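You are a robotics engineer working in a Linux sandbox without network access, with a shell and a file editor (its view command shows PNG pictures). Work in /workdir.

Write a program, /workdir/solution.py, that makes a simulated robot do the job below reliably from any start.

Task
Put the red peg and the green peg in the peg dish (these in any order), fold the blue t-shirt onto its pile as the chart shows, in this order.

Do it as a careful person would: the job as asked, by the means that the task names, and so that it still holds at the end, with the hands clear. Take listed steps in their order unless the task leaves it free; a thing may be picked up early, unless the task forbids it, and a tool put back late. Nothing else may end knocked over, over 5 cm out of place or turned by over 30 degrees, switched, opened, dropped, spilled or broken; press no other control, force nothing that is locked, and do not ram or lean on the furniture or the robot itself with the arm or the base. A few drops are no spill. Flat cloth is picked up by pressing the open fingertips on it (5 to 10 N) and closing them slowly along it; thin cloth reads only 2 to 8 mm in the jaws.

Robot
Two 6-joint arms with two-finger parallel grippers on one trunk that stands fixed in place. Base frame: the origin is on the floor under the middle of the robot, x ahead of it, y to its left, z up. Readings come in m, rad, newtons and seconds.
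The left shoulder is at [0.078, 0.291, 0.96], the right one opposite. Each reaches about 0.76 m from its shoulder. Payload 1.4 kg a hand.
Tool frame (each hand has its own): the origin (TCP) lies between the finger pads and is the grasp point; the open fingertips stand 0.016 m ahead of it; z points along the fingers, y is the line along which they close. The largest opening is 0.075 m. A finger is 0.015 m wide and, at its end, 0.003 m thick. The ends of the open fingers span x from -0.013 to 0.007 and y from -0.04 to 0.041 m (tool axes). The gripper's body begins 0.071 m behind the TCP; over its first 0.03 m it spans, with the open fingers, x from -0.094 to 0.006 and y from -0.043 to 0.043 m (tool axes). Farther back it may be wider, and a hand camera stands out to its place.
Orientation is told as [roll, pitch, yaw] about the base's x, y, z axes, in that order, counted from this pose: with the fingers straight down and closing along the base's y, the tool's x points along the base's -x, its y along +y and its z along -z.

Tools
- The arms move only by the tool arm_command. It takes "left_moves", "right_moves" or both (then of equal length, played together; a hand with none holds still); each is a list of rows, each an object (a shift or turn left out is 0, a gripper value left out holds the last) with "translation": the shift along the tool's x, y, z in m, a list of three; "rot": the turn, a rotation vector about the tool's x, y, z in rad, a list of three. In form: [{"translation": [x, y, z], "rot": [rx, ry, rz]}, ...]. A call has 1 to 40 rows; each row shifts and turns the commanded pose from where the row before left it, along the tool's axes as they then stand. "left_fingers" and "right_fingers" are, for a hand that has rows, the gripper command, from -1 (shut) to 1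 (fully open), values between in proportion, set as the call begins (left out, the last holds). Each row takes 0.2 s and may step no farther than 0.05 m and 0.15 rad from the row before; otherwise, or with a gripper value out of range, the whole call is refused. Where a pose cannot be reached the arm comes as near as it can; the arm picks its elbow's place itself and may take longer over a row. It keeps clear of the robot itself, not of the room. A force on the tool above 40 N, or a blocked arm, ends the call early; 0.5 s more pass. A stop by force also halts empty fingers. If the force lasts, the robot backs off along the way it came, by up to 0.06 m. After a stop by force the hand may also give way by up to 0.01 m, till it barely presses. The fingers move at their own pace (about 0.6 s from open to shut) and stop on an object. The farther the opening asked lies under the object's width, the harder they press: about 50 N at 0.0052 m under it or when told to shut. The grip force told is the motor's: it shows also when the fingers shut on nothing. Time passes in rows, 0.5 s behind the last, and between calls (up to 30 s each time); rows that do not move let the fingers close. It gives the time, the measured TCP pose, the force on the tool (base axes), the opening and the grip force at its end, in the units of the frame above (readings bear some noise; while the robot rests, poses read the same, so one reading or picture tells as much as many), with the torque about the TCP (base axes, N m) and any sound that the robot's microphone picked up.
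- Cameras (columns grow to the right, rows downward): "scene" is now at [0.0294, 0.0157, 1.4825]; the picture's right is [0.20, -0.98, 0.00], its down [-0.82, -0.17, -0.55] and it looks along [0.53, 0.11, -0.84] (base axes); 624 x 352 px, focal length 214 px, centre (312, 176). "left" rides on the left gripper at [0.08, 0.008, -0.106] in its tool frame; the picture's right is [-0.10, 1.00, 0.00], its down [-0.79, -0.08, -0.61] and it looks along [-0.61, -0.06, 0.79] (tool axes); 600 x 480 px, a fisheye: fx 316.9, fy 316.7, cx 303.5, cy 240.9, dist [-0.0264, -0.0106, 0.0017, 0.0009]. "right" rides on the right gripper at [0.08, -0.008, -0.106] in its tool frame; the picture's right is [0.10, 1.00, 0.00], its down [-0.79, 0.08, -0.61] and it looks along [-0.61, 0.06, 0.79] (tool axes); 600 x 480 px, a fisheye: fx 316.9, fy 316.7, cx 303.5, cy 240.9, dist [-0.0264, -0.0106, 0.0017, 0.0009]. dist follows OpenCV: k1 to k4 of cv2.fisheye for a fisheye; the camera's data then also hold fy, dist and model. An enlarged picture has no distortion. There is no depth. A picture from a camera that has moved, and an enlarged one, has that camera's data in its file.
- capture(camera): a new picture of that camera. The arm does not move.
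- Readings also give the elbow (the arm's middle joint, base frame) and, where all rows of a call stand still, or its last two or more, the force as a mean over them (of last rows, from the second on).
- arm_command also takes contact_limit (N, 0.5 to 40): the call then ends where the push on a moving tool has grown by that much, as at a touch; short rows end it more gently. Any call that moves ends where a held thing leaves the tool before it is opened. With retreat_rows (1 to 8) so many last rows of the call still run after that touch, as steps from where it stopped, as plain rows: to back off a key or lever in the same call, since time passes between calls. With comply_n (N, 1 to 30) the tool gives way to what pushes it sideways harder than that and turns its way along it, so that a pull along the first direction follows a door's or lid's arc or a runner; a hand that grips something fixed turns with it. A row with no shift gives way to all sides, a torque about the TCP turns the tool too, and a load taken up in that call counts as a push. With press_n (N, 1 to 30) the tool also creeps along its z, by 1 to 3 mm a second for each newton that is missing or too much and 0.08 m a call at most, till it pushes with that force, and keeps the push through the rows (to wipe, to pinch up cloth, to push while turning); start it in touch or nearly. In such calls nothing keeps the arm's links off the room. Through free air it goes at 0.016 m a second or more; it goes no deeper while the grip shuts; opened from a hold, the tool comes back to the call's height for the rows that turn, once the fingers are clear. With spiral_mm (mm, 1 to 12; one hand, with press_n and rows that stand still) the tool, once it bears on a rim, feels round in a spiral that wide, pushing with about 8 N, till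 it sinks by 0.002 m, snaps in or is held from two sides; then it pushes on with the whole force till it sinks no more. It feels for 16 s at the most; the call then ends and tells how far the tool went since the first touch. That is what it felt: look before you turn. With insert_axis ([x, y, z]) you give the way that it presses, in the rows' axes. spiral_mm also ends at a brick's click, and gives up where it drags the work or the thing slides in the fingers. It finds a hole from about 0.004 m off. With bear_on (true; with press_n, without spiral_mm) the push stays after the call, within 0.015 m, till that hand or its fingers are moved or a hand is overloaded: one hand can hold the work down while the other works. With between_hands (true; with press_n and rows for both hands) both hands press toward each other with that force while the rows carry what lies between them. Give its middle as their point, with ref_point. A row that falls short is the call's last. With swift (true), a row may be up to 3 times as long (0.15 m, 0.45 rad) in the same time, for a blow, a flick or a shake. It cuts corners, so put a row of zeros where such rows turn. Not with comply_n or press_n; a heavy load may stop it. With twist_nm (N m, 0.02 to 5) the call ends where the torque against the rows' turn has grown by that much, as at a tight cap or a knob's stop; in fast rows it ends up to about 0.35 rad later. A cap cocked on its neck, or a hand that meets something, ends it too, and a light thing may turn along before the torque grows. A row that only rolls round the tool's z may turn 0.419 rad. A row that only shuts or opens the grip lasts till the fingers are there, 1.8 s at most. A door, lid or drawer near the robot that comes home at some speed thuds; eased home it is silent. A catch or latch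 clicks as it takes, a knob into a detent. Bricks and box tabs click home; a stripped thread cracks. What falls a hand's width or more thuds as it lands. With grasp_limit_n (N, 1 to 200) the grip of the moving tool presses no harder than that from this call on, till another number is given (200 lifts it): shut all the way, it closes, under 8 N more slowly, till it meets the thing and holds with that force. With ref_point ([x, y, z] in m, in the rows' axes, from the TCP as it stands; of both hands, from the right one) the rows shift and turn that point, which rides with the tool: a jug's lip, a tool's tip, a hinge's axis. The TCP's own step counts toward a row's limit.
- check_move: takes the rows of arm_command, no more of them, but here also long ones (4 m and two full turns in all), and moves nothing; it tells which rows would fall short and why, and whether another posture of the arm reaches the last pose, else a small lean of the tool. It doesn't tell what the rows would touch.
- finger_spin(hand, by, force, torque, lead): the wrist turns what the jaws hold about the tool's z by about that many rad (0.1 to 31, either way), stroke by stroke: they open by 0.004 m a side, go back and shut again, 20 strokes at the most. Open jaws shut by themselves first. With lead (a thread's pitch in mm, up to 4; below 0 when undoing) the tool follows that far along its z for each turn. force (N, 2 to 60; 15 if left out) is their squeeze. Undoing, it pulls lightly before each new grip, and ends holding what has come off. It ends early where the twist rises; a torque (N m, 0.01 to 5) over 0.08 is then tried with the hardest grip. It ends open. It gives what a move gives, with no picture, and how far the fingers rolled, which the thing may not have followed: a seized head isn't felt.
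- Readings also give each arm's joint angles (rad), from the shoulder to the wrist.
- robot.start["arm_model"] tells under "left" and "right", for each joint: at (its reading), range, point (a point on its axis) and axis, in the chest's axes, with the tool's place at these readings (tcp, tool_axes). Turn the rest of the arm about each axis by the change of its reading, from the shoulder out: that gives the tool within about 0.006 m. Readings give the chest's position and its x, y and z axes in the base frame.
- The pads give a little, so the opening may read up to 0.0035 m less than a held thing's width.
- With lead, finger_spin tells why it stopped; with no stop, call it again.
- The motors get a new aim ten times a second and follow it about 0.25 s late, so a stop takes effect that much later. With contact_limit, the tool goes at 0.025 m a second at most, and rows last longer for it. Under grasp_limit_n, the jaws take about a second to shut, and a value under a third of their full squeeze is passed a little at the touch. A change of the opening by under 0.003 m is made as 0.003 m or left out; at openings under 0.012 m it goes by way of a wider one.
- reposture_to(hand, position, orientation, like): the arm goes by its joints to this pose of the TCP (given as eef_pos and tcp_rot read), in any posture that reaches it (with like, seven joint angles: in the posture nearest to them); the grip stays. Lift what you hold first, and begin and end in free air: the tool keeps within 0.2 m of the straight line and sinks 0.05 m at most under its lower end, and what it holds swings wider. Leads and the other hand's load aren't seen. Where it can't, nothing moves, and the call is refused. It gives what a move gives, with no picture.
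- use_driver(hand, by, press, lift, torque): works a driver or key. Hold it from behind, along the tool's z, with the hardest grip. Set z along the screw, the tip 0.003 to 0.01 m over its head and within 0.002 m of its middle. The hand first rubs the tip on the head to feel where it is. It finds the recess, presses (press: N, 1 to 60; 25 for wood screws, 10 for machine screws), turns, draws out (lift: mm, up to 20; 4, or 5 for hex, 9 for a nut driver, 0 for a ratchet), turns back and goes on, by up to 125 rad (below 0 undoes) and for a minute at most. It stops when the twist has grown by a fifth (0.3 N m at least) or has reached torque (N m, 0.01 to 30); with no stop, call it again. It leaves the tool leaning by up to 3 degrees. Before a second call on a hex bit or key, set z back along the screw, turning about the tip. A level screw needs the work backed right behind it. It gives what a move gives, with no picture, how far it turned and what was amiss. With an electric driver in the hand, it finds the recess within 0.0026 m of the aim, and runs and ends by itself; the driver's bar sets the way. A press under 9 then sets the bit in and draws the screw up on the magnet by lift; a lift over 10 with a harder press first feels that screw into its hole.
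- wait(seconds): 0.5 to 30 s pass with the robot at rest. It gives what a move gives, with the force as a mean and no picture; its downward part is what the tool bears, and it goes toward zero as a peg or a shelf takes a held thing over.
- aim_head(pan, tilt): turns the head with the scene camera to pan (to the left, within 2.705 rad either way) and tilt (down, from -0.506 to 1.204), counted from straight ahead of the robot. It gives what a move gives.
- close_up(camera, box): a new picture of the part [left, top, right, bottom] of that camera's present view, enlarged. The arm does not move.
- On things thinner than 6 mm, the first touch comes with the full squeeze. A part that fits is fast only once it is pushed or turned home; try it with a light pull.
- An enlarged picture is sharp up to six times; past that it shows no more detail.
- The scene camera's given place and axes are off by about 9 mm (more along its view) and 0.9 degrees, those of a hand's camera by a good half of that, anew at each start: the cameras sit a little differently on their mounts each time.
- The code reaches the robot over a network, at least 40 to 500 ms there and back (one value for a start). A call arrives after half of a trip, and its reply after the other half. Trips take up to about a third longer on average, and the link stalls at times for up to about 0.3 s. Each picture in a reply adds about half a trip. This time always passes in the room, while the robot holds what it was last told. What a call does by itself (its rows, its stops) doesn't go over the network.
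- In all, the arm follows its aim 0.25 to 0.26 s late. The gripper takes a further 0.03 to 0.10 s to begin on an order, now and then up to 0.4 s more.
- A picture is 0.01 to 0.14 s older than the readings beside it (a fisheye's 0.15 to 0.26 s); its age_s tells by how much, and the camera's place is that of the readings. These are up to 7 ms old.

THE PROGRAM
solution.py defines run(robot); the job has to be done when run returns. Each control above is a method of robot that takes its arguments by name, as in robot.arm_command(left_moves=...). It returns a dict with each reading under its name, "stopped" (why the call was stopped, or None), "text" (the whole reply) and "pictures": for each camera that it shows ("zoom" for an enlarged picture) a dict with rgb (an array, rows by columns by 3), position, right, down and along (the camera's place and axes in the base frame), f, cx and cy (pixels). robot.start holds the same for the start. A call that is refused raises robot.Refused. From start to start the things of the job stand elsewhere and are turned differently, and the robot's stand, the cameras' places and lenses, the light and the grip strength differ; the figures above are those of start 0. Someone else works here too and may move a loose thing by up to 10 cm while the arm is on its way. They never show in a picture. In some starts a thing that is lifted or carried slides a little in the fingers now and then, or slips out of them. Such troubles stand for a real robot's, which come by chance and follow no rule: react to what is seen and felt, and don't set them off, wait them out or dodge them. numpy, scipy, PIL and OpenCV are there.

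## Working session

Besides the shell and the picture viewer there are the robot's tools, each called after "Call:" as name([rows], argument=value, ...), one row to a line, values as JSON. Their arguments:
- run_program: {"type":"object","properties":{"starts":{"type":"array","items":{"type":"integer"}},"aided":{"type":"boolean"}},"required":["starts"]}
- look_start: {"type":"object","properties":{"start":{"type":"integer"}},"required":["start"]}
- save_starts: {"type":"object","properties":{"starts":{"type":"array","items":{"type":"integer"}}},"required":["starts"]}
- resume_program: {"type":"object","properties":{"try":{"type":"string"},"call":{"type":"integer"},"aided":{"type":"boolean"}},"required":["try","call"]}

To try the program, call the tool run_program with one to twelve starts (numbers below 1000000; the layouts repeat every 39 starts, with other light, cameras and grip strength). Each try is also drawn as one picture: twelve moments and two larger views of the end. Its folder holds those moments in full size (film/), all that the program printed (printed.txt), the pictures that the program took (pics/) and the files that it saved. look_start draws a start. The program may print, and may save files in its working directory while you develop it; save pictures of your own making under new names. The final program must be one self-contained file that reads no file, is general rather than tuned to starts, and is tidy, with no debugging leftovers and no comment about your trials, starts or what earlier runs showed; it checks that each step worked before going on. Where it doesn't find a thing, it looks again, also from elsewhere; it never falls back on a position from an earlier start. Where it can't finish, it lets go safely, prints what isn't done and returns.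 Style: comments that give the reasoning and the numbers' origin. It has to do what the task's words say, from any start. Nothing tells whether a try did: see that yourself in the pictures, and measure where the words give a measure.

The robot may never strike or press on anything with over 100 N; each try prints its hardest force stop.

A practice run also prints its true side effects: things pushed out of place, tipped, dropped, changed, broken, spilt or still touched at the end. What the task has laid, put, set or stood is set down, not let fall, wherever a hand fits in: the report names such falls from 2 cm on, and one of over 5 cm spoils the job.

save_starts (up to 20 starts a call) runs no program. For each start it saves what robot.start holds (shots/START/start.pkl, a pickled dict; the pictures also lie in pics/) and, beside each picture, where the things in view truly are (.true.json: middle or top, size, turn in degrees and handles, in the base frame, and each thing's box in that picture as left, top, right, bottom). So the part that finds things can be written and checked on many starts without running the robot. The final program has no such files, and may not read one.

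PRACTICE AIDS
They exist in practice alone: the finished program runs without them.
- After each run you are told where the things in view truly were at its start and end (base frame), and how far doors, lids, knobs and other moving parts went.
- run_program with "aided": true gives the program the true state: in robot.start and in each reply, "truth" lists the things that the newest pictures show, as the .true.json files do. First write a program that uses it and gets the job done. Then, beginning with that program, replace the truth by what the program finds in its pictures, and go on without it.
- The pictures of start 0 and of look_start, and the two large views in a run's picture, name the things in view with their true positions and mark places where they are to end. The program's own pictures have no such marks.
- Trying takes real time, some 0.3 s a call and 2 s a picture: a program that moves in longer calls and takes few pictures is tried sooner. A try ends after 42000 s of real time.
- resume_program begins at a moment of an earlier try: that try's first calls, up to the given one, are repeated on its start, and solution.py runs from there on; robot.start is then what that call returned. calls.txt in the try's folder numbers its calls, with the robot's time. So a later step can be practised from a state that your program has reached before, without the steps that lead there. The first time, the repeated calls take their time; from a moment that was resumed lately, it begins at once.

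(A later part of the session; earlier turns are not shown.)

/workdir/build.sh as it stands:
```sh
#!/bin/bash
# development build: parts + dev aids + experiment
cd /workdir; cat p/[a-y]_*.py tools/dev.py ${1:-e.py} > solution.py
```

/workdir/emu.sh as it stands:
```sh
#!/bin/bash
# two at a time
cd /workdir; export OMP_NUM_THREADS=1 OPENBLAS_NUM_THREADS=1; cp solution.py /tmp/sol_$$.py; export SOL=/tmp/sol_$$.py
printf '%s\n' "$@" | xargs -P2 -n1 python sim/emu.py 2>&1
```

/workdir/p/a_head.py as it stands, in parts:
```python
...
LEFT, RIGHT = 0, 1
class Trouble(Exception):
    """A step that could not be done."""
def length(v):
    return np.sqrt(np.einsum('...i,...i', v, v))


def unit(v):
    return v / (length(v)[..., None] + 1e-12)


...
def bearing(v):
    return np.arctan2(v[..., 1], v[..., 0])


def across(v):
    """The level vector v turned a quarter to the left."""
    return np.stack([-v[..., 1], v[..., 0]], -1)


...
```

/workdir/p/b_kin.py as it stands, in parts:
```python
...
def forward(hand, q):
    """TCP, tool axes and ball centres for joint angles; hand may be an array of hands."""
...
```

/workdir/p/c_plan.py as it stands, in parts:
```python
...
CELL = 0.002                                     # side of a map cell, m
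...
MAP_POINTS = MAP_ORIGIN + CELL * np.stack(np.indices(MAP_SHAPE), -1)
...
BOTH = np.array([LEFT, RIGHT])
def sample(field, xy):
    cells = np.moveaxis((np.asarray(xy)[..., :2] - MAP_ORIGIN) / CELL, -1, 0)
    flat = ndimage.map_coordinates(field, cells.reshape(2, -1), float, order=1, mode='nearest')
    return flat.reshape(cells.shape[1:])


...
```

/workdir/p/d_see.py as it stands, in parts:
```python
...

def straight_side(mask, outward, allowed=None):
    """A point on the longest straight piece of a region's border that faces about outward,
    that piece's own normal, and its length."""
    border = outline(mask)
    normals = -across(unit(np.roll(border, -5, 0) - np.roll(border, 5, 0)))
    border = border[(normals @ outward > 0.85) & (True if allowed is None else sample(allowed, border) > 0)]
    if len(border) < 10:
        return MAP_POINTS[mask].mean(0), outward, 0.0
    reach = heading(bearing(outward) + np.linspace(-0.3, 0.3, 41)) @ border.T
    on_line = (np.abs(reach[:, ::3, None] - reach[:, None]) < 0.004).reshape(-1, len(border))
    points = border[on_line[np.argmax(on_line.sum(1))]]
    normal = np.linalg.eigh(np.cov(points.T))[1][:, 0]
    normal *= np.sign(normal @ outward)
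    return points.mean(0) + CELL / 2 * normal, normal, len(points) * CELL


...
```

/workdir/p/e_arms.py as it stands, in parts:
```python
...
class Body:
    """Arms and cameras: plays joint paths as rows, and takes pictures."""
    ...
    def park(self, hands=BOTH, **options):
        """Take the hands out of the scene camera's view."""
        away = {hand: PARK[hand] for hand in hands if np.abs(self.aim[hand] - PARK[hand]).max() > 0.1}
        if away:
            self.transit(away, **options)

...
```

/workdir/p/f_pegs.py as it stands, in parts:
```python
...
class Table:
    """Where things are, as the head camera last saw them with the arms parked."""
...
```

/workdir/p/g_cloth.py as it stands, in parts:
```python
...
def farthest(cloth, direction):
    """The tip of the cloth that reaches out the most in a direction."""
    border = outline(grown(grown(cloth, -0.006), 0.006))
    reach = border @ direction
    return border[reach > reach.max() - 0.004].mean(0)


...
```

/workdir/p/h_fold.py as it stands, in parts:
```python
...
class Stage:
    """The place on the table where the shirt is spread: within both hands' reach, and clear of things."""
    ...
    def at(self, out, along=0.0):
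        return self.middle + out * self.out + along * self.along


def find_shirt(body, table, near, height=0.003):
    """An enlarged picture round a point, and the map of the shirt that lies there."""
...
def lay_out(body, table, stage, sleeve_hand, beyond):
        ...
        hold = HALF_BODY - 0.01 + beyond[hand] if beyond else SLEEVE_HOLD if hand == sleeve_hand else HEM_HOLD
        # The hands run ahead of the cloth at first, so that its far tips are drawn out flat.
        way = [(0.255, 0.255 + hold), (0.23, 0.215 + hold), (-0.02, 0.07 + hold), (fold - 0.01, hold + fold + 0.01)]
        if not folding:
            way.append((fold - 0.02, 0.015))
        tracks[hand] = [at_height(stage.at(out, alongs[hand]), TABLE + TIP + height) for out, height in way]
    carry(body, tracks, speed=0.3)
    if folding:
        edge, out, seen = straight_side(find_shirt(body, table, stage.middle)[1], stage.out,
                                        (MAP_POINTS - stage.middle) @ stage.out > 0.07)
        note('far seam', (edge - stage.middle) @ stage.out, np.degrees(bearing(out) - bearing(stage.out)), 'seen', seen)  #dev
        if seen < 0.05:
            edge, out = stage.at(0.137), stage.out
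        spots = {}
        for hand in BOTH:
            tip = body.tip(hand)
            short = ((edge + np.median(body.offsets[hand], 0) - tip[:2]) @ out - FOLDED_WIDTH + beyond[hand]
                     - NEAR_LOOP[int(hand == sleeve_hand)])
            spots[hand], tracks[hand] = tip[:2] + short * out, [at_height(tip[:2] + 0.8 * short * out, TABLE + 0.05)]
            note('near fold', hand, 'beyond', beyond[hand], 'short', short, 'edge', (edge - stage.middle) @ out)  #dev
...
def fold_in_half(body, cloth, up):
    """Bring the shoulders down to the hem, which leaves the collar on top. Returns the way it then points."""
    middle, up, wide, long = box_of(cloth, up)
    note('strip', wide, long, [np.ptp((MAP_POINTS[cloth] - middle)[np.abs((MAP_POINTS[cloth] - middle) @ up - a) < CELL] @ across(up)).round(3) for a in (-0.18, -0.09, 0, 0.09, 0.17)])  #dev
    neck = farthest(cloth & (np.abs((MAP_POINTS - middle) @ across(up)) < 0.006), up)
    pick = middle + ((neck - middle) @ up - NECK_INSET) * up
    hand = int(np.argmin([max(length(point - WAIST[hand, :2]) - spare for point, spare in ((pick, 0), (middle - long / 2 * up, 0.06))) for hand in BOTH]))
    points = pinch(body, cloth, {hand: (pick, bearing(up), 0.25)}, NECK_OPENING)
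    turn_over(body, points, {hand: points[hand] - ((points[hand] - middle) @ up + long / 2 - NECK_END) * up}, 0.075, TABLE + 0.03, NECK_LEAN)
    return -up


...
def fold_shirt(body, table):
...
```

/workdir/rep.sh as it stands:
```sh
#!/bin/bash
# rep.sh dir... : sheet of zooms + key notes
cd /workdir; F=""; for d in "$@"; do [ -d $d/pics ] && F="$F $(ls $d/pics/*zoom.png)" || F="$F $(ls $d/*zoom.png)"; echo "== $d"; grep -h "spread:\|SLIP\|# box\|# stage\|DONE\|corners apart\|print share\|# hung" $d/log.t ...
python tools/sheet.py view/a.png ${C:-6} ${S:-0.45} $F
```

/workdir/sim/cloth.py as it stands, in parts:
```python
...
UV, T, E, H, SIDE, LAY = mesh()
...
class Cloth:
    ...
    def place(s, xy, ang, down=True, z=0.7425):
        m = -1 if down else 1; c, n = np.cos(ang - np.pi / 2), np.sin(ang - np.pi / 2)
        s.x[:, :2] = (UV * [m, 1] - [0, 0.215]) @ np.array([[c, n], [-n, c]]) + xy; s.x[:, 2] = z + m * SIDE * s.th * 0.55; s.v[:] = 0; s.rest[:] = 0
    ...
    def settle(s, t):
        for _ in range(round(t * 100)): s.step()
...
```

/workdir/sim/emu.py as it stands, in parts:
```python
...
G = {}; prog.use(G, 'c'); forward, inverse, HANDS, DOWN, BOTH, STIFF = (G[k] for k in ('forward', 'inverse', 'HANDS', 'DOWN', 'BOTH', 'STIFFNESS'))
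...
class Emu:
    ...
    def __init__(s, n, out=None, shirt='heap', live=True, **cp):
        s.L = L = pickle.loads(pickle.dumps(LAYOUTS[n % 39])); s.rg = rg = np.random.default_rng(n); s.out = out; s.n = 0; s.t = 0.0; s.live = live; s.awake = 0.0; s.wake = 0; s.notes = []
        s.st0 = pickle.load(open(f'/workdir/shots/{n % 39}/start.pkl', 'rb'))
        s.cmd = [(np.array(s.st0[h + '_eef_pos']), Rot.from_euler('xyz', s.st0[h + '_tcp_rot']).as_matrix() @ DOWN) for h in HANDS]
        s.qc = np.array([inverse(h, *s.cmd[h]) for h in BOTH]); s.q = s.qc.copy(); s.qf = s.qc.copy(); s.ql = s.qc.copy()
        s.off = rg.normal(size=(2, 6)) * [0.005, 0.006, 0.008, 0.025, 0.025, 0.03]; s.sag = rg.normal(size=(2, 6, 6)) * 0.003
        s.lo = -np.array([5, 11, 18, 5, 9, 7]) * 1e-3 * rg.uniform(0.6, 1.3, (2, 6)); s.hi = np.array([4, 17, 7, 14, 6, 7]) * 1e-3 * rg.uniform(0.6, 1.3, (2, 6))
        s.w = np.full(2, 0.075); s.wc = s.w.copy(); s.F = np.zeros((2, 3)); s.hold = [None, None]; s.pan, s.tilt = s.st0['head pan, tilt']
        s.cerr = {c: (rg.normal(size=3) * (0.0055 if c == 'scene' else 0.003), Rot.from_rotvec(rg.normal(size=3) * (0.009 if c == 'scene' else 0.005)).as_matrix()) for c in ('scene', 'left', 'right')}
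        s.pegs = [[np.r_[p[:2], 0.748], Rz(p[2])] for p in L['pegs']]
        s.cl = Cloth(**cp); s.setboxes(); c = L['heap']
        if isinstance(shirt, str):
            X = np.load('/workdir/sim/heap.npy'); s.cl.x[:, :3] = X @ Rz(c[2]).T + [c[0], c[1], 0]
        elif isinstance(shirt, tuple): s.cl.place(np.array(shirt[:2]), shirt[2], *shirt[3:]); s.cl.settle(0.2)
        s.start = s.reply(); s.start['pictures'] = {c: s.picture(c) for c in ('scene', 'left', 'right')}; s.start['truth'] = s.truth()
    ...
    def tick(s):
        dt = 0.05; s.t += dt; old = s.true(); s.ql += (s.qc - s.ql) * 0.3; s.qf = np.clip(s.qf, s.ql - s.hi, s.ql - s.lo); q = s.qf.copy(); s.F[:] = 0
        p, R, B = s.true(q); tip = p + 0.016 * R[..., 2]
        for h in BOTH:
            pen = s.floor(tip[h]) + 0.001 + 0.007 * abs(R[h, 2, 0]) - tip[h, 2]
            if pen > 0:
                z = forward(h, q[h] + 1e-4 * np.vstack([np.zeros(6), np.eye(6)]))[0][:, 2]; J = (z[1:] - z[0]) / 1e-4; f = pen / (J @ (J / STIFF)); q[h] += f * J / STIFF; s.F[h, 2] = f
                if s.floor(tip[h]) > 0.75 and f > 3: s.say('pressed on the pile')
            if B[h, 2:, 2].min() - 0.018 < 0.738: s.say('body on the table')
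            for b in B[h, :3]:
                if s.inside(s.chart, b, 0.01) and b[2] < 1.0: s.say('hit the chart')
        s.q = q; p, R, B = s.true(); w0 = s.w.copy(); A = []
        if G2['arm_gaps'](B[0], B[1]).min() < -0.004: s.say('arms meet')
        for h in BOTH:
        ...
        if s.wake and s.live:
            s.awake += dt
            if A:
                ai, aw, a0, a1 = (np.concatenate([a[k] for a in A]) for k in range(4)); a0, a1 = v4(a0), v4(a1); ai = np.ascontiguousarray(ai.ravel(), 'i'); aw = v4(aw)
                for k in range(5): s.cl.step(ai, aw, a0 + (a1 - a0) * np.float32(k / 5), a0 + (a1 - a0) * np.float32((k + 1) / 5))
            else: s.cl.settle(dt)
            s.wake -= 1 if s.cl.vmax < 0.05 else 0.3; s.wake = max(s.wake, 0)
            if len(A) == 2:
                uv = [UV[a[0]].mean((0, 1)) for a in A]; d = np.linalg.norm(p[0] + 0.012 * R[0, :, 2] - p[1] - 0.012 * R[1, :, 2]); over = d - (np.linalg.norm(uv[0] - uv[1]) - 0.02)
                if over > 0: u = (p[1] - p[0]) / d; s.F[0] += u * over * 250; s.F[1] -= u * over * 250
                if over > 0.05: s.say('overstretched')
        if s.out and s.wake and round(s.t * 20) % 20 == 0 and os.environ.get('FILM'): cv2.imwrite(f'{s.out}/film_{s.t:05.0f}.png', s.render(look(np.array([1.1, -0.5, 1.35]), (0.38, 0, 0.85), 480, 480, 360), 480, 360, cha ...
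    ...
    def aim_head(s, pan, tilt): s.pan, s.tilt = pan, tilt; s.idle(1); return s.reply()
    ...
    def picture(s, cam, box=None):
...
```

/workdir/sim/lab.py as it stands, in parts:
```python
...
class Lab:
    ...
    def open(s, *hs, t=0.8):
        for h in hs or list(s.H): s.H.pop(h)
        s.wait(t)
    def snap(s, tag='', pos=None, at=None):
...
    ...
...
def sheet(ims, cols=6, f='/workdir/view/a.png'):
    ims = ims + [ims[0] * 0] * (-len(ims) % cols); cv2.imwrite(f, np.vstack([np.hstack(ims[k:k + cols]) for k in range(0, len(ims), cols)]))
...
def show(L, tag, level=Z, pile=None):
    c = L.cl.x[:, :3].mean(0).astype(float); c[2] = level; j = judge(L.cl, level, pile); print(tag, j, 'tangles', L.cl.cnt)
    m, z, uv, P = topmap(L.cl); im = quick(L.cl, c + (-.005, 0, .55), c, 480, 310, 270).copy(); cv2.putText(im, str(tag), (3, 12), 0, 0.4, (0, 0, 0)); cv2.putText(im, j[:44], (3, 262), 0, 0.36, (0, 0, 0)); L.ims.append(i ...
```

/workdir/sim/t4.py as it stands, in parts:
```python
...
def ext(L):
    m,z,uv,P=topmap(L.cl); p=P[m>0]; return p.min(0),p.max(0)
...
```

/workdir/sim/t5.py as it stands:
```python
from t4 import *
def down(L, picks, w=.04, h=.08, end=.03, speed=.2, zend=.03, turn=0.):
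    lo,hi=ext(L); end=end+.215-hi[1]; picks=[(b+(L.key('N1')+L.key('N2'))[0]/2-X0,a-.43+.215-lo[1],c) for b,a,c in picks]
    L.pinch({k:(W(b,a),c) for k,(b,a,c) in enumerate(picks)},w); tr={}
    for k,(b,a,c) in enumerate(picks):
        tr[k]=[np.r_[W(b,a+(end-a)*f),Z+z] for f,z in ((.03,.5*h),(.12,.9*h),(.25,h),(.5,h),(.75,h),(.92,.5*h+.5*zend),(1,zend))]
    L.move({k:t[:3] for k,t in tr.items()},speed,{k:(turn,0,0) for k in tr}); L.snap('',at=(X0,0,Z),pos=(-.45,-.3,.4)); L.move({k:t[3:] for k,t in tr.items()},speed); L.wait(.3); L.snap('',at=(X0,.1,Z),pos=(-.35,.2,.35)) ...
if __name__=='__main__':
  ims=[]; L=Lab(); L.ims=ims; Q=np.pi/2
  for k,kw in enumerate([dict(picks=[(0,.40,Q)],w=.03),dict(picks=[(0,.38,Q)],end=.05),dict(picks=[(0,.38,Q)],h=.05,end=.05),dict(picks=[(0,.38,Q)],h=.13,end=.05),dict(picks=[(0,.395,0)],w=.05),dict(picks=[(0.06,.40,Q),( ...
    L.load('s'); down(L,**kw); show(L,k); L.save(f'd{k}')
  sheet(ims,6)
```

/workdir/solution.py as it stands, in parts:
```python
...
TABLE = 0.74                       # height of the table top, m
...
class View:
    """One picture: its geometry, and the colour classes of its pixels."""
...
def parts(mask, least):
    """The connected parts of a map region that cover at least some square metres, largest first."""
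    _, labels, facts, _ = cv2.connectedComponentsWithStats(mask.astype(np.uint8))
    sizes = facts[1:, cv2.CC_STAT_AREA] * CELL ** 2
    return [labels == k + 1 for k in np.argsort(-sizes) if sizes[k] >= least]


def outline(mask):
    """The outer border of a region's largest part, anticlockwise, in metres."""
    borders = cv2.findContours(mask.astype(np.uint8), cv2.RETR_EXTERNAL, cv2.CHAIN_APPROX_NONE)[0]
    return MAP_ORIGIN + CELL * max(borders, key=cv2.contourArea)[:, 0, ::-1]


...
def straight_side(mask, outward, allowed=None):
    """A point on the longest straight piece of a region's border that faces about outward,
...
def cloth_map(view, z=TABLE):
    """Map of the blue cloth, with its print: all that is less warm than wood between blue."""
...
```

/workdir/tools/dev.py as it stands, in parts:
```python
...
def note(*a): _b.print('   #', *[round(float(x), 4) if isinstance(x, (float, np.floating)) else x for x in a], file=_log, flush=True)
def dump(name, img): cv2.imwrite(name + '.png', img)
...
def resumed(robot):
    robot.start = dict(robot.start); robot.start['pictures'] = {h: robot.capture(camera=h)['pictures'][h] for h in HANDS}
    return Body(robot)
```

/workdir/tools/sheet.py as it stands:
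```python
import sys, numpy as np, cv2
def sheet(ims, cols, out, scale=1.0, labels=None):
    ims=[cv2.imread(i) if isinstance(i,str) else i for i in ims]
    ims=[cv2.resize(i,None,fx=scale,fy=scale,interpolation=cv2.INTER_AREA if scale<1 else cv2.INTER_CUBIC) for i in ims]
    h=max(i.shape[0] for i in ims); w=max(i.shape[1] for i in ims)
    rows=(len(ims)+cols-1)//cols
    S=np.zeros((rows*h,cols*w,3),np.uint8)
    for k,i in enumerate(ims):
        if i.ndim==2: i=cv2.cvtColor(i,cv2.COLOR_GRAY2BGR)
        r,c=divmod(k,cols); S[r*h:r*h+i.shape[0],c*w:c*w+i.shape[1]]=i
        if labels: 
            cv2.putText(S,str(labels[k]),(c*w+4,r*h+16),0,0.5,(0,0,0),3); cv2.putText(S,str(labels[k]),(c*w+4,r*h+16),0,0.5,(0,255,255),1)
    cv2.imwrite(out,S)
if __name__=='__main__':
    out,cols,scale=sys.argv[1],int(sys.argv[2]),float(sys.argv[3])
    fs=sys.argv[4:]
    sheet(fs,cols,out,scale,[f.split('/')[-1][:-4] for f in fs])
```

View /workdir/view/a.png

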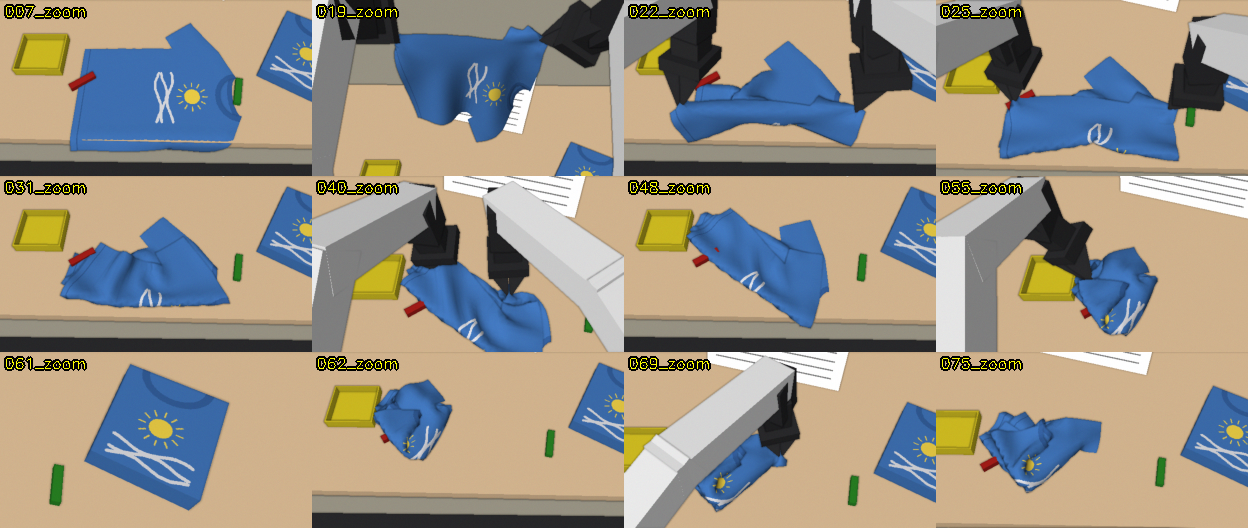

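```bash
cd /workdir && cp solution.py /tmp/old.py && ./build.sh && diff /tmp/old.py solution.py | head -20; cat > /tmp/t.py <<'E'
import sys; sys.path[:0]=['/workdir/tools','/workdir/sim']
import emu, prog; G={}; prog.use(G,'d'); globals().update(G)
e=emu.Emu(19); e.cl.place(np.array([0.36,0]),-np.pi/2,False); e.cl.settle(0.2)
v=View(e.picture('scene',[191,141,432,273])); m=parts(cloth_map(v,TABLE+0.003),0.004)[0]
print(straight_side(m,np.array([1.,0])), straight_side(m,np.array([0.,1])))
b=outline(m); print(b[::60])
E
python /tmp/t.py
```

```text
(array([ 0.232, -0.092]), array([ 1.   , -0.018]), 0.166) (array([0.298, 0.212]), array([0.008, 1.   ]), 0.158)
[[ 0.21  -0.134]
 [ 0.23  -0.106]
 [ 0.238 -0.022]
 [ 0.234 -0.142]
 [ 0.316 -0.204]
 [ 0.436 -0.202]
 [ 0.556 -0.13 ]
 [ 0.534 -0.03 ]
 [ 0.5    0.048]
 [ 0.458  0.144]
 [ 0.36   0.21 ]
 [ 0.24   0.212]
 [ 0.212  0.112]
 [ 0.214 -0.008]
 [ 0.21  -0.128]]
```

```bash
cd /workdir && cat > /tmp/t.py <<'E'
import sys; sys.path[:0]=['/workdir/tools','/workdir/sim']
import emu, prog; G={}; prog.use(G,'e'); globals().update(G); G['note']=lambda *a:0
e=emu.Emu(19); e.cl.place(np.array([0.36,0]),-np.pi/2,False); e.cl.settle(0.2)
b=Body(e); b.park(); e.aim_head(0,1.0)
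v=View(e.picture('scene',[191,141,432,273])); m=parts(cloth_map(v,TABLE+0.003),0.004)[0]
print(straight_side(m,np.array([1.,0])), straight_side(m,np.array([0.,1])))
b=outline(m); print(b[::60])
E
python /tmp/t.py
```

```text
(array([ 0.233, -0.053]), array([ 1.   , -0.019]), 0.244) (array([0.351, 0.212]), array([0.007, 1.   ]), 0.23600000000000002)
[[ 0.21  -0.126]
 [ 0.23  -0.114]
 [ 0.232  0.006]
 [ 0.238  0.018]
 [ 0.236 -0.102]
 [ 0.276 -0.204]
 [ 0.396 -0.206]
 [ 0.516 -0.158]
 [ 0.566 -0.06 ]
 [ 0.502  0.01 ]
 [ 0.5    0.13 ]
 [ 0.456  0.21 ]
 [ 0.39   0.192]
 [ 0.274  0.212]
 [ 0.214  0.146]
 [ 0.212  0.026]
 [ 0.212 -0.094]]
```

```bash
cd /workdir && python - <<'E'
import re
f='p/d_see.py'; s=open(f).read()
s=s.replace('''def straight_side(mask, outward, allowed=None):
    """A point on the longest straight piece of a region's border that faces about outward,
    that piece's own normal, and its length."""
    border = outline(mask)
    normals = -across(unit(np.roll(border, -5, 0) - np.roll(border, 5, 0)))
    border = border[(normals @ outward > 0.85) & (True if allowed is None else sample(allowed, border) > 0)]
''','''def straight_side(mask, outward):
    """A point on the longest straight piece of a region's border that faces about outward,
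    that piece's own normal, and its length."""
    border = outline(mask)
    normals = -across(unit(np.roll(border, -5, 0) - np.roll(border, 5, 0)))
    border = border[(normals @ outward > 0.85) & ((border - MAP_POINTS[mask].mean(0)) @ outward > 0)]
''')
open(f,'w').write(s)
f='p/h_fold.py'; s=open(f).read()
s=s.replace('''straight_side(find_shirt(body, table, stage.middle)[1], stage.out,
                                        (MAP_POINTS - stage.middle) @ stage.out > 0.07)''','''straight_side(find_shirt(body, table, stage.middle)[1], stage.out)''')
s=s.replace("if seen < 0.05:","if seen < 0.05 or (edge - stage.middle) @ stage.out < 0.07:")
open(f,'w').write(s)
f='sim/emu.py'; s=open(f).read()
s=s.replace("q = s.qf.copy(); s.F[:] = 0\n","q = s.qf.copy(); s.F[:] = 0\n        for h in BOTH:\n            z = forward(h, q[h] + 1e-4 * np.vstack([np.zeros(6), np.eye(6)]))[0]; q[h] += ((z[1:] - z[0]) / 1e-4) @ s.pull[h] / STIFF * 0.5\n        s.pull *= 0.8\n")
s=s.replace("s.F[0] += u * over * 250; s.F[1] -= u * over * 250","s.F[0] += u * over * 250; s.F[1] -= u * over * 250; s.pull += 0.2 * np.array([u, -u]) * over * 400")
s=s.replace("s.F = np.zeros((2, 3));","s.F = np.zeros((2, 3)); s.pull = np.zeros((2, 3));")
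s=s.replace("over = d - (np.linalg.norm(uv[0] - uv[1]) - 0.02)","over = d - (np.linalg.norm(uv[0] - uv[1]) - 0.012)")
open(f,'w').write(s)
E
cat > e.py <<'E'
ROUNDS, GO_ON, PEEK, CAP = 1, True, True, 120
HEM_INSET, HEM_CLOSING, LOOP, NEAR_LOOP, FLAP_LEAN = 0.015, 0.0, (0.015, 0.035), (0.015, 0.025), 0.0
NECK_INSET, NECK_OPENING, NECK_END, NECK_LEAN = 0.02, 0.04, 0.03, 0.6
SIDE_INSET, SIDE_SHORT, SIDE_OPENING, TOW_HIGH = 0.02, 0.01, 0.04, 0.04
KNOWN = RIGHT
def main(robot):
    if "EMU" in globals():
        for k, p in enumerate(EMU.pegs): p[0][:2] = np.array(EMU.L['dish'][:2]) + [0, 0.04 * k - 0.02]
    body = resumed(robot); table = Table(body)
    if "EMU" in globals():
        st = Stage(table); EMU.cl.place(st.at(0.01), bearing(SIDE[KNOWN] * st.along), False); EMU.cl.settle(0.2)
    fold_shirt(body, table); note('ALL DONE')
E
./build.sh && ./emu.sh 19 2;  grep "#" /tmp/emu/19/log.txt | grep -v "lag mm\|fault\|mount\|TRUE" | cut -c1-200 | head -40; rm -f view/a.png; C=6 S=0.4 ./rep.sh /tmp/emu/19 /tmp/emu/2 >/dev/null
```

```text
19 t=45 awake 19 calls 48 real 11 [] pegs [20, 20] t(cloth & (np.abs((MAP_POINTS - middle) @ across(up)) < 0.006), up)
  File "solution.py", line 817, in farthest
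    border = outline(grown(grown(cloth, -0.006), 0.006))
  File "solution.py", line 375, in outline
    return MAP_ORIGIN + CELL * max(borders, key=cv2.contourArea)[:, 0, ::-1]
                               ~~~^^^^^^^^^^^^^^^^^^^^^^^^^^^^^^
ValueError: max() iterable argument is empty


2 t=45 awake 19 calls 48 real 11 [] pegs [20, 20] t(cloth & (np.abs((MAP_POINTS - middle) @ across(up)) < 0.006), up)
  File "solution.py", line 817, in farthest
    border = outline(grown(grown(cloth, -0.006), 0.006))
  File "solution.py", line 375, in outline
    return MAP_ORIGIN + CELL * max(borders, key=cv2.contourArea)[:, 0, ::-1]
                               ~~~^^^^^^^^^^^^^^^^^^^^^^^^^^^^^^
ValueError: max() iterable argument is empty


   # stage [0.38 0.  ] -0.0 cost 0.0243
   # stage [0.38 0.  ] -0.0 cost 0.0243
   # corners apart 0.31 area 0.1312
   # shift [ 0.004 -0.006] misfit 0.0129
   # pinch 0 [0.514 0.18 ] closing 90.0 tilt 0.0
   # shift [0.016 0.   ] misfit 0.0175
   # pinch 1 [ 0.586 -0.112] closing 141.4286 tilt 0.375
   # spread 0.287 gain 0.0091 of 0.04
   # print share 0.0127
   # far seam 0.1123 2.5875 seen 0.156
   # near fold 0 beyond -0.0129 short 0.0012 edge 0.1143
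   # near fold 1 beyond 0.0474 short 0.0695 edge 0.1143
   # spread: area 0.1048 length 0.4261 span 0.3291 widths [0.23  0.234] straight 0.402 neat True hem skew -0.0149
   # shift [0.002 0.001] misfit 0.0227
   # pinch 0 [0.465 0.19 ] closing 0.5273 tilt 0.0
   # shift [0.016 0.   ] misfit 0.0143
   # pinch 1 [ 0.564 -0.092] closing 101.9865 tilt 0.3
   # far flap 0 0.0375
   # far flap 1 0.1234
   # strip 0.1742 0.4138 [np.float64(0.172), np.float64(0.17), np.float64(0.172), np.float64(0.172), np.float64(0.174)]
   # Traceback (most recent call last):
```

View /workdir/view/a.png

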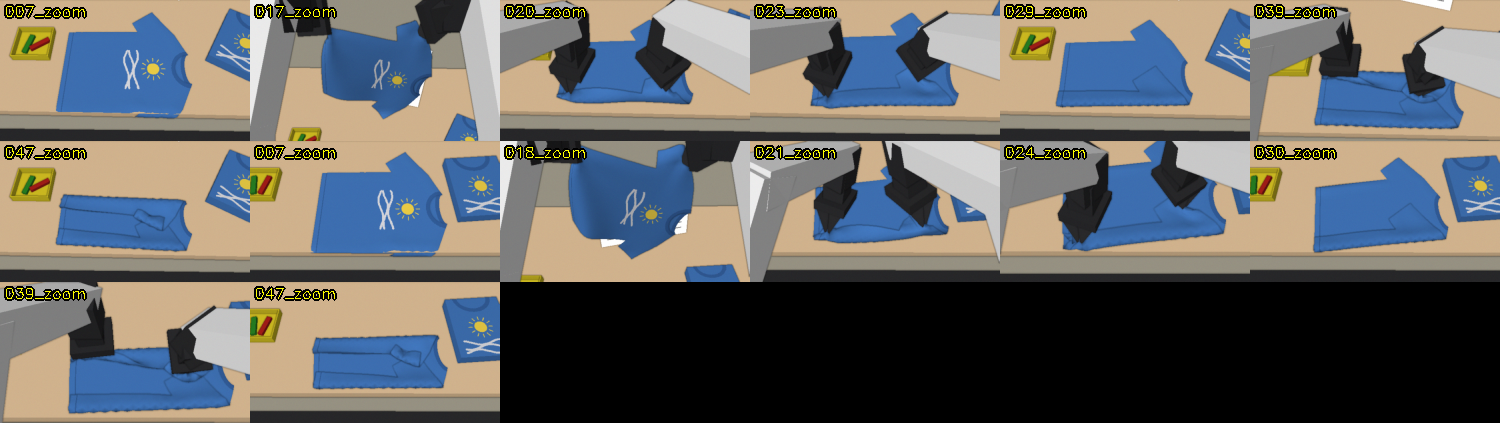

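```bash
cd /workdir && python - <<'E'
f='p/h_fold.py'; s=open(f).read()
s=s.replace('''    neck = farthest(cloth & (np.abs((MAP_POINTS - middle) @ across(up)) < 0.006), up)
    pick = middle + ((neck - middle) @ up - NECK_INSET) * up
''','''    points = MAP_POINTS[cloth] - middle
    pick = middle + (np.max(points[np.abs(points @ across(up)) < CELL] @ up) - NECK_INSET) * up
''')
open(f,'w').write(s)
E
./build.sh && ./emu.sh 19 2;  for n in 19 2; do grep "#" /tmp/emu/$n/log.txt | grep -v "lag mm\|fault\|mount\|TRUE" | cut -c1-200 | tail -n +20; done; rm -f view/a.png; python tools/sheet.py view/a.png 4 0.55 $(ls /tmp/emu/19/*zoom.png | tail -n +8) $(ls /tmp/emu/2/*zoom.png | tail -n +8)
```

```text
2 t=94 awake 39 calls 92 real 25 [] pegs [20, 20] 
19 t=95 awake 41 calls 92 real 30 [] pegs [20, 20] 
   # strip 0.1742 0.4138 [np.float64(0.172), np.float64(0.17), np.float64(0.172), np.float64(0.172), np.float64(0.174)]
   # shift [ 0.018 -0.004] misfit 0.0076
   # pinch 1 [ 0.329 -0.172] closing 87.0896 tilt 0.0
   # package [0.316 0.124] 88.2355 0.2257 0.2013 fill 0.9827
   # shift [0.006 0.02 ] misfit 0.0426
   # pinch 0 [0.409 0.121] closing -1.7645 tilt 0.0
   # package [0.455 0.028] 23.9161 0.2321 0.2077 fill 0.9686
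   # pile shift [0.006 0.002] sun [ 0.462 -0.414] -31.7044
   # shift [0.024 0.002] misfit 0.0148
   # pinch 1 [ 0.494 -0.06 ] closing 113.9161 tilt 0.15
   # ALL DONE
   # strip 0.1764 0.4137 [np.float64(0.172), np.float64(0.172), np.float64(0.172), np.float64(0.178), np.float64(0.178)]
   # shift [0.002 0.021] misfit 0.0117
   # pinch 1 [ 0.347 -0.19 ] closing 91.1936 tilt 0.0
   # package [0.325 0.117] 90.0477 0.2234 0.2103 fill 0.9655
   # shift [-0.017  0.01 ] misfit 0.0232
   # pinch 0 [0.417 0.117] closing 0.0477 tilt 0.0
   # package [ 0.443 -0.042] 23.9165 0.2477 0.1982 fill 0.9715
   # pile shift [0.003 0.035] sun [ 0.456 -0.358] 2.3985
   # shift [-0.006  0.024] misfit 0.0154
   # pinch 1 [ 0.485 -0.137] closing 113.9165 tilt 0.0
   # ALL DONE
```

View /workdir/view/a.png

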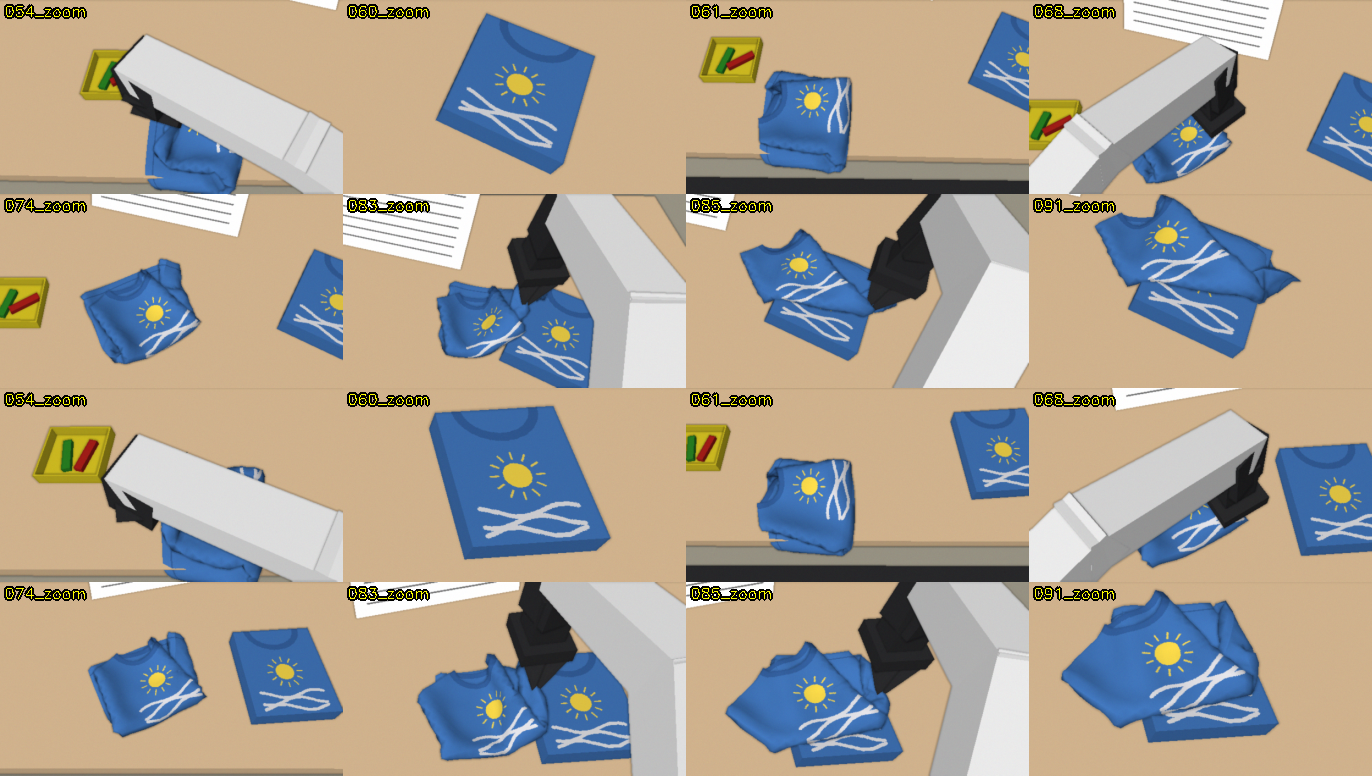

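```bash
cd /workdir && cat sim/lab.py sim/t6.py sim/t7.py sim/t8.py; ls /tmp/*.pkl
```

```text
# bench: kinematic pinches on the local cloth
import sys, copy, pickle, time; sys.path.insert(0, '/workdir/sim')
from draw import *
from scipy.spatial.transform import Rotation as Rot
np.set_printoptions(precision=3, suppress=True, linewidth=200)
Z = 0.74; UP = np.array([0, 0, 1.])
def axes(closing, tilt=0.0):
    y = np.array([np.cos(closing), np.sin(closing), 0]); t = np.cross(y, UP); z = np.sin(tilt) * t - np.cos(tilt) * UP
    return np.c_[np.cross(y, z), y, z]
def grab(cl, tip, R, w, gather=0.75):
    us = np.linspace(-0.5, 0.5, 11) * w; on = [u for u in us if cl.hits(tip + u * R[:, 1])]
    if len(on) < 3: return None
    ai, aw, a, b, nl = [], [], [], [], []; span = (on[-1] - on[0]) * gather
    for f in (-1, -0.45, 0.45, 1):
        for dx in (-0.003, 0.003):
            o = tip + ((on[0] + on[-1]) / 2 + f * span * 0.48) * R[:, 1] + dx * R[:, 0]; hit = cl.hits(o); nl.append(len(hit))
            for j, (t, wt, z) in enumerate(hit):
                ai.append(T[t]); aw.append([*wt, 0.3]); a.append(R.T @ (np.r_[o[:2], z] - tip)); b.append([dx, np.sign(f) * (j + 0.55) * cl.th, -0.003 - (1 - abs(f)) * span / 2])
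    return dict(ai=np.array(ai), aw=np.array(aw), a=np.array(a), b=np.array(b), w0=w, w=min(0.0015 * np.mean(nl), 0.011))
class Lab:
    def __init__(s, **kw): s.cl = Cloth(**kw); s.H = {}; s.ims = []; s.at = (0.42, 0, 0.76)
    def _run(s, new, t):
        n = max(1, round(t * 100)); P = lambda H, p, R, k: p + (H['a'] + (H['b'] - H['a']) * [k, k, np.sqrt(max(0, 1 - (1 - k) ** 2))]) @ R.T
        ai = np.ascontiguousarray(np.concatenate([H['ai'] for H in s.H.values()]).ravel(), 'i'); aw = v4(np.concatenate([H['aw'] for H in s.H.values()]))
        def at(f):
            o = []
            for h, H in s.H.items():
                p, R, k = new.get(h, H['st']); p0, R0, k0 = H['st']
                o.append(P(H, p0 + (p - p0) * f, Rot.from_rotvec(Rot.from_matrix(R @ R0.T).as_rotvec() * f).as_matrix() @ R0, k0 + (k - k0) * f))
            return v4(np.concatenate(o))
        a0 = at(0)
        for i in range(n): a1 = at((i + 1) / n); s.cl.step(ai, aw, a0, a1); a0 = a1
        for h in new: s.H[h]['st'] = new[h]
    def pinch(s, picks, w=0.04, level=Z):
        for h, (xy, c, *t) in picks.items():
            tip = np.r_[xy[:2], level + 0.001]; R = axes(c, *t); s.H[h] = grab(s.cl, tip, R, w); s.H[h]['st'] = (tip, R, 0.0)
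        s._run({h: (*s.H[h]['st'][:2], 1.0) for h in picks}, 0.5)
    def tip(s, h): return s.H[h]['st'][0].copy()
    def move(s, tracks, speed=0.2, turn={}):
        n = len(next(iter(tracks.values())))
        for i in range(n):
            new = {h: (np.array(tr[i], float), Rot.from_rotvec(np.array(turn.get(h, (0, 0, 0.))) / n).as_matrix() @ s.H[h]['st'][1], 1.0) for h, tr in tracks.items()}
            s._run(new, max(0.2, max(np.linalg.norm(new[h][0] - s.tip(h)) for h in tracks) / speed))
    def wait(s, t): s._run({}, t) if s.H else s.cl.settle(t)
    def open(s, *hs, t=0.8):
        for h in hs or list(s.H): s.H.pop(h)
        s.wait(t)
    def snap(s, tag='', pos=None, at=None):
        at = np.array(s.at if at is None else at); im = quick(s.cl, at + (pos if pos is not None else (-0.4, 0, 0.72)), at, 480, 310, 270).copy(); cv2.putText(im, str(tag), (3, 12), 0, 0.4, (0, 0, 0)); s.ims.append(im)
    def key(s, k): return s.cl.x[KEY[k], :3].astype(float)
    def save(s, f): pickle.dump((s.cl.x, s.cl.rest), open(f'/tmp/{f}.pk', 'wb'))
    def load(s, f): s.cl.x[:], s.cl.rest[:] = pickle.load(open(f'/tmp/{f}.pk', 'rb')); s.cl.v[:] = 0; s.H = {}; s.cl.due = s.cl.cnt = 0; s.cl.tick += 5
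def sheet(ims, cols=6, f='/workdir/view/a.png'):
    ims = ims + [ims[0] * 0] * (-len(ims) % cols); cv2.imwrite(f, np.vstack([np.hstack(ims[k:k + cols]) for k in range(0, len(ims), cols)]))
def topmap(cl, c=None):
    X = cl.x[:, :3].astype(float); c = X[:, :2].mean(0) if c is None else c; N = 400
    z = np.full(N * N, 9, 'f'); o = np.zeros((N * N, 4), 'f'); idb = np.zeros(N * N, 'i')
    for k in (0, 1): K.raster(int((LAY == k).sum()), np.ascontiguousarray(T[LAY == k]), v4(np.c_[(X[:, 1] - c[1]) / .002 + N / 2, (X[:, 0] - c[0]) / .002 + N / 2, 3 - X[:, 2]]), v4(UV), N, N, z, o, idb, 10 + 2 * k)
    m = idb.reshape(N, N); return m, 3 - z.reshape(N, N), o.reshape(N, N, 4)[..., :2], c + .002 * (np.stack(np.indices((N, N)), -1) - N / 2)
def judge(cl, level=Z, pile=None):
    m, z, uv, P = topmap(cl); p = P[m > 0]; (c, sz, a) = cv2.minAreaRect(p.astype('f')); a = np.radians(a) + (np.pi / 2 if sz[0] < sz[1] else 0); sz = np.sort(sz)
    r = f'box {sz[0]*1000:.0f}x{sz[1]*1000:.0f} fill {len(p)*4e-6/sz.prod():.2f} h {np.percentile(z[m>0]-level,[10,50,99])*1000//1}'
    if pile is not None:
        u = np.array([np.cos(pile[2]), np.sin(pile[2])]); q = (p - pile[:2]) @ np.array([[-u[1], u[0]], u]).T
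        r += f' edges {((np.r_[-q.min(0), q.max(0)] - [.092, .112, .092, .112]) * 1000).round()}'
    return r
def show(L, tag, level=Z, pile=None):
    c = L.cl.x[:, :3].mean(0).astype(float); c[2] = level; j = judge(L.cl, level, pile); print(tag, j, 'tangles', L.cl.cnt)
    m, z, uv, P = topmap(L.cl); im = quick(L.cl, c + (-.005, 0, .55), c, 480, 310, 270).copy(); cv2.putText(im, str(tag), (3, 12), 0, 0.4, (0, 0, 0)); cv2.putText(im, j[:44], (3, 262), 0, 0.36, (0, 0, 0)); L.ims.append(im)
from t5 import *
def drag(L, u, v, way, closing, h=.05, w=.04, gap=.05, speed=.15, n=3):
    lo,hi=ext(L); c=(lo+hi)/2; hs=(hi-lo)/2; e=c+hs*[u,v]; d=np.array([np.cos(way),np.sin(way)]); D=min((hs[0]+.095+gap)/max(abs(d[0]),1e-3),(hs[1]+.115+gap)/max(abs(d[1]),1e-3))
    p=np.r_[c+D*d,np.pi/2]; boxes(L,p); L.pinch({0:(e,closing)},w); at=np.r_[c+.6*D*d,Z+.03]; pos=np.r_[.45*np.array([d[1],-d[0]])+.25*d,.3]
    L.move({0:[np.r_[e+.02*d,PT+h*.7],np.r_[e+(gap+.02)*d,PT+h]]},speed); L.snap('',at=at,pos=pos)
    L.move({0:[np.r_[e+(D-.08)*d,PT+h*.8]]},speed); L.snap('',at=at,pos=pos); L.move({0:[np.r_[e+(D-.01)*d,PT+.008]]},speed); L.wait(.2); L.open(); return p
if __name__=='__main__':
  ims=[]; L=Lab(); L.ims=ims; Q=np.pi/2
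  for k,a in enumerate([(.8,0,0,0),(.8,0,0,Q),(.8,0,0,0,.02),(.8,0,0,0,.09),(0,-.85,-Q,Q),(0,-.85,-Q,Q,.02),(.75,-.8,-.85,-.85),(.6,.6,.6,.6)]):
    L.load('d7'); p=drag(L,*a); show(L,k,PT,p)
  sheet(ims,6)
from t5 import *
def flip(L, u, v, way, h=.08, w=.04, speed=.2, pile=False, turn=0.):
    lo,hi=ext(L); c=(lo+hi)/2; hs=(hi-lo)/2; e=c+hs*[u,v]; d=np.array([np.cos(way),np.sin(way)]); S=2*abs(hs@d); D=2*S-.03+(.04 if pile else 0); lev=PT if pile else Z
    p=np.r_[c+(S+.04)*d,-np.pi/2]; boxes(L,p if pile else np.array([2,2,0.])); L.pinch({0:(e,way)},w); at=np.r_[c+.5*S*d,Z+.03]; pos=np.r_[.45*np.array([d[1],-d[0]])-.15*d,.3]
    L.move({0:[np.r_[e+f*D*d,Z+z*h] for f,z in((.03,.5),(.15,.9),(.4,1))]},speed,{0:turn*np.array([d[1],-d[0],0])}); L.snap('',at=at,pos=pos)
    L.move({0:[np.r_[e+f*D*d,lev+z*h] for f,z in((.7,.9),(.85,.7))]},speed); L.snap('',at=at,pos=pos); L.move({0:[np.r_[e+D*d,lev+.02]]},speed); L.wait(.2); L.open(); return p
if __name__=='__main__':
  ims=[]; L=Lab(); L.ims=ims; Q=np.pi/2
  for k,kw in enumerate([dict(u=-.85,v=0,way=0),dict(u=-.85,v=0,way=0,h=.13),dict(u=-.85,v=0,way=0,pile=1),dict(u=-.75,v=0,way=0,pile=1,h=.12),dict(u=0,v=.85,way=-Q),dict(u=0,v=-.7,way=Q)]):
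    L.load('p'); p=flip(L,**kw); show(L,k,PT if 'pile' in kw else Z,p)
  sheet(ims,6)
from t6 import *
def pose(L):
    i=np.argmin(np.linalg.norm(UV-[0,.305],axis=1)+(SIDE<1)); j=np.argmin(np.linalg.norm(UV-[0,.24],axis=1)+(SIDE<1)); X=L.cl.x[:,:2].astype(float); m=(SIDE>0)&(abs(UV[:,0])<.05)&(abs(UV[:,1]-.3)<.06)
    A=np.linalg.lstsq(np.c_[UV[m],np.ones(m.sum())],X[m],rcond=None)[0]; return np.array([0,.32,1])@A, np.degrees(np.arctan2(A[1,1]-A[0,0],A[1,0]+A[0,1]))
def swing(L, ang, back, h, shift=(0,0), on=.0, w=.04, over=1.):
    lo,hi=ext(L); c=(lo+hi)/2; e=c+[(hi-lo)[0]*.4,0]; L.pinch({0:(e,0.)},w); piv=e-[back,0]; L.move({0:[np.r_[e,Z+h]]},.15)
    L.move({0:[np.r_[piv+back*np.array([np.cos(f*ang),np.sin(f*ang)])+f*np.array(shift),Z+h] for f in np.linspace(0,1,9)[1:]]},.15,{0:(0,0,ang*over)}); d=np.array([np.cos(ang),np.sin(ang)]); L.wait(.2); a1=pose(L)[1]
    L.snap('',at=(*L.tip(0)[:2]-.08*d,Z),pos=(-.4,-.2,.35)); g=L.tip(0)[:2]+on*d; L.move({0:[np.r_[g,Z+.008]]},.15); L.open(); p,a=pose(L); print('angle',round(a1),round(a),'want',90+np.degrees(ang),'centre off',((p-(g-(hi-lo)[0]*.4*d))*1000).round())
if __name__=='__main__':
  ims=[]; L=Lab(); L.ims=ims; Q=np.pi/2; L.load('d7'); print(pose(L),ext(L))
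  for k,a in enumerate([(-Q,.075,.03),(-Q,.075,.07),(-Q,.15,.03),(-Q,.15,.07),(-Q,.09,.12),(Q,.075,.05),(Q,.15,.05),(-Q,.0,.06),(-Q,.075,.06,(0,-.1),.1),(-Q,.075,.06,(-.1,.1)),(-Q,.075,.06,(.1,.1)),(-Q,.075,.22,(0,0),.2)]):
    L.load('d7'); swing(L,*a); show(L,k)
  sheet(ims,6)ls: cannot access '/tmp/*.pkl': No such file or directory
```

```bash
cd /workdir && cat sim/t5.py && cp e.py e2.py && cat >> e2.py <<'E'
_fh, _pp = fold_in_half, put_on_pile
def _sv(n): _pk.dump((EMU.cl.x, EMU.cl.rest), open(f'/tmp/{n}{START}.pk', 'wb'))
def fold_in_half(*a): _sv('strip'); return _fh(*a)
def put_on_pile(*a): _sv('pack'); raise Trouble('saved')
E
./build.sh e2.py && TB=1 ./emu.sh 19 2 && cd sim && cat > t9.py <<'E'
from t8 import *
L=Lab()
for n in (19,2):
    L.load(f'strip{n}'); show(L,'strip'); L.snap('',at=(*L.cl.x[:,:2].mean(0),Z),pos=(-.35,-.3,.3)); L.load(f'pack{n}'); show(L,'pack'); L.snap('',at=(*L.cl.x[:,:2].mean(0),Z),pos=(-.25,.25,.25)); print(ext(L))
sheet(L.ims,4)
E
rm -f ../view/a.png; python t9.py
```

```text
from t4 import *
def down(L, picks, w=.04, h=.08, end=.03, speed=.2, zend=.03, turn=0.):
    lo,hi=ext(L); end=end+.215-hi[1]; picks=[(b+(L.key('N1')+L.key('N2'))[0]/2-X0,a-.43+.215-lo[1],c) for b,a,c in picks]
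    L.pinch({k:(W(b,a),c) for k,(b,a,c) in enumerate(picks)},w); tr={}
    for k,(b,a,c) in enumerate(picks):
        tr[k]=[np.r_[W(b,a+(end-a)*f),Z+z] for f,z in ((.03,.5*h),(.12,.9*h),(.25,h),(.5,h),(.75,h),(.92,.5*h+.5*zend),(1,zend))]
    L.move({k:t[:3] for k,t in tr.items()},speed,{k:(turn,0,0) for k in tr}); L.snap('',at=(X0,0,Z),pos=(-.45,-.3,.4)); L.move({k:t[3:] for k,t in tr.items()},speed); L.wait(.3); L.snap('',at=(X0,.1,Z),pos=(-.35,.2,.35)); L.open()
if __name__=='__main__':
  ims=[]; L=Lab(); L.ims=ims; Q=np.pi/2
  for k,kw in enumerate([dict(picks=[(0,.40,Q)],w=.03),dict(picks=[(0,.38,Q)],end=.05),dict(picks=[(0,.38,Q)],h=.05,end=.05),dict(picks=[(0,.38,Q)],h=.13,end=.05),dict(picks=[(0,.395,0)],w=.05),dict(picks=[(0.06,.40,Q),(-0.06,.40,Q)]),dict(picks=[(0,.38,Q)],end=.05,turn=.7),dict(picks=[(0,.37,Q)],w=.06,end=.05)]):
    L.load('s'); down(L,**kw); show(L,k); L.save(f'd{k}')
  sheet(ims,6)
2 t=60 awake 25 calls 60 real 14 [] pegs [20, 20] 

19 t=60 awake 25 calls 60 real 14 [] pegs [20, 20] 

strip box 177x436 fill 0.93 h [ 2. 15. 30.] tangles 0
pack box 220x233 fill 0.88 h [ 1. 18. 40.] tangles 0
(array([0.205, 0.02 ]), array([0.449, 0.238]))
strip box 180x437 fill 0.93 h [ 2. 15. 28.] tangles 0
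pack box 216x236 fill 0.87 h [ 7. 19. 45.] tangles 0
(array([0.218, 0.027]), array([0.452, 0.257]))
```

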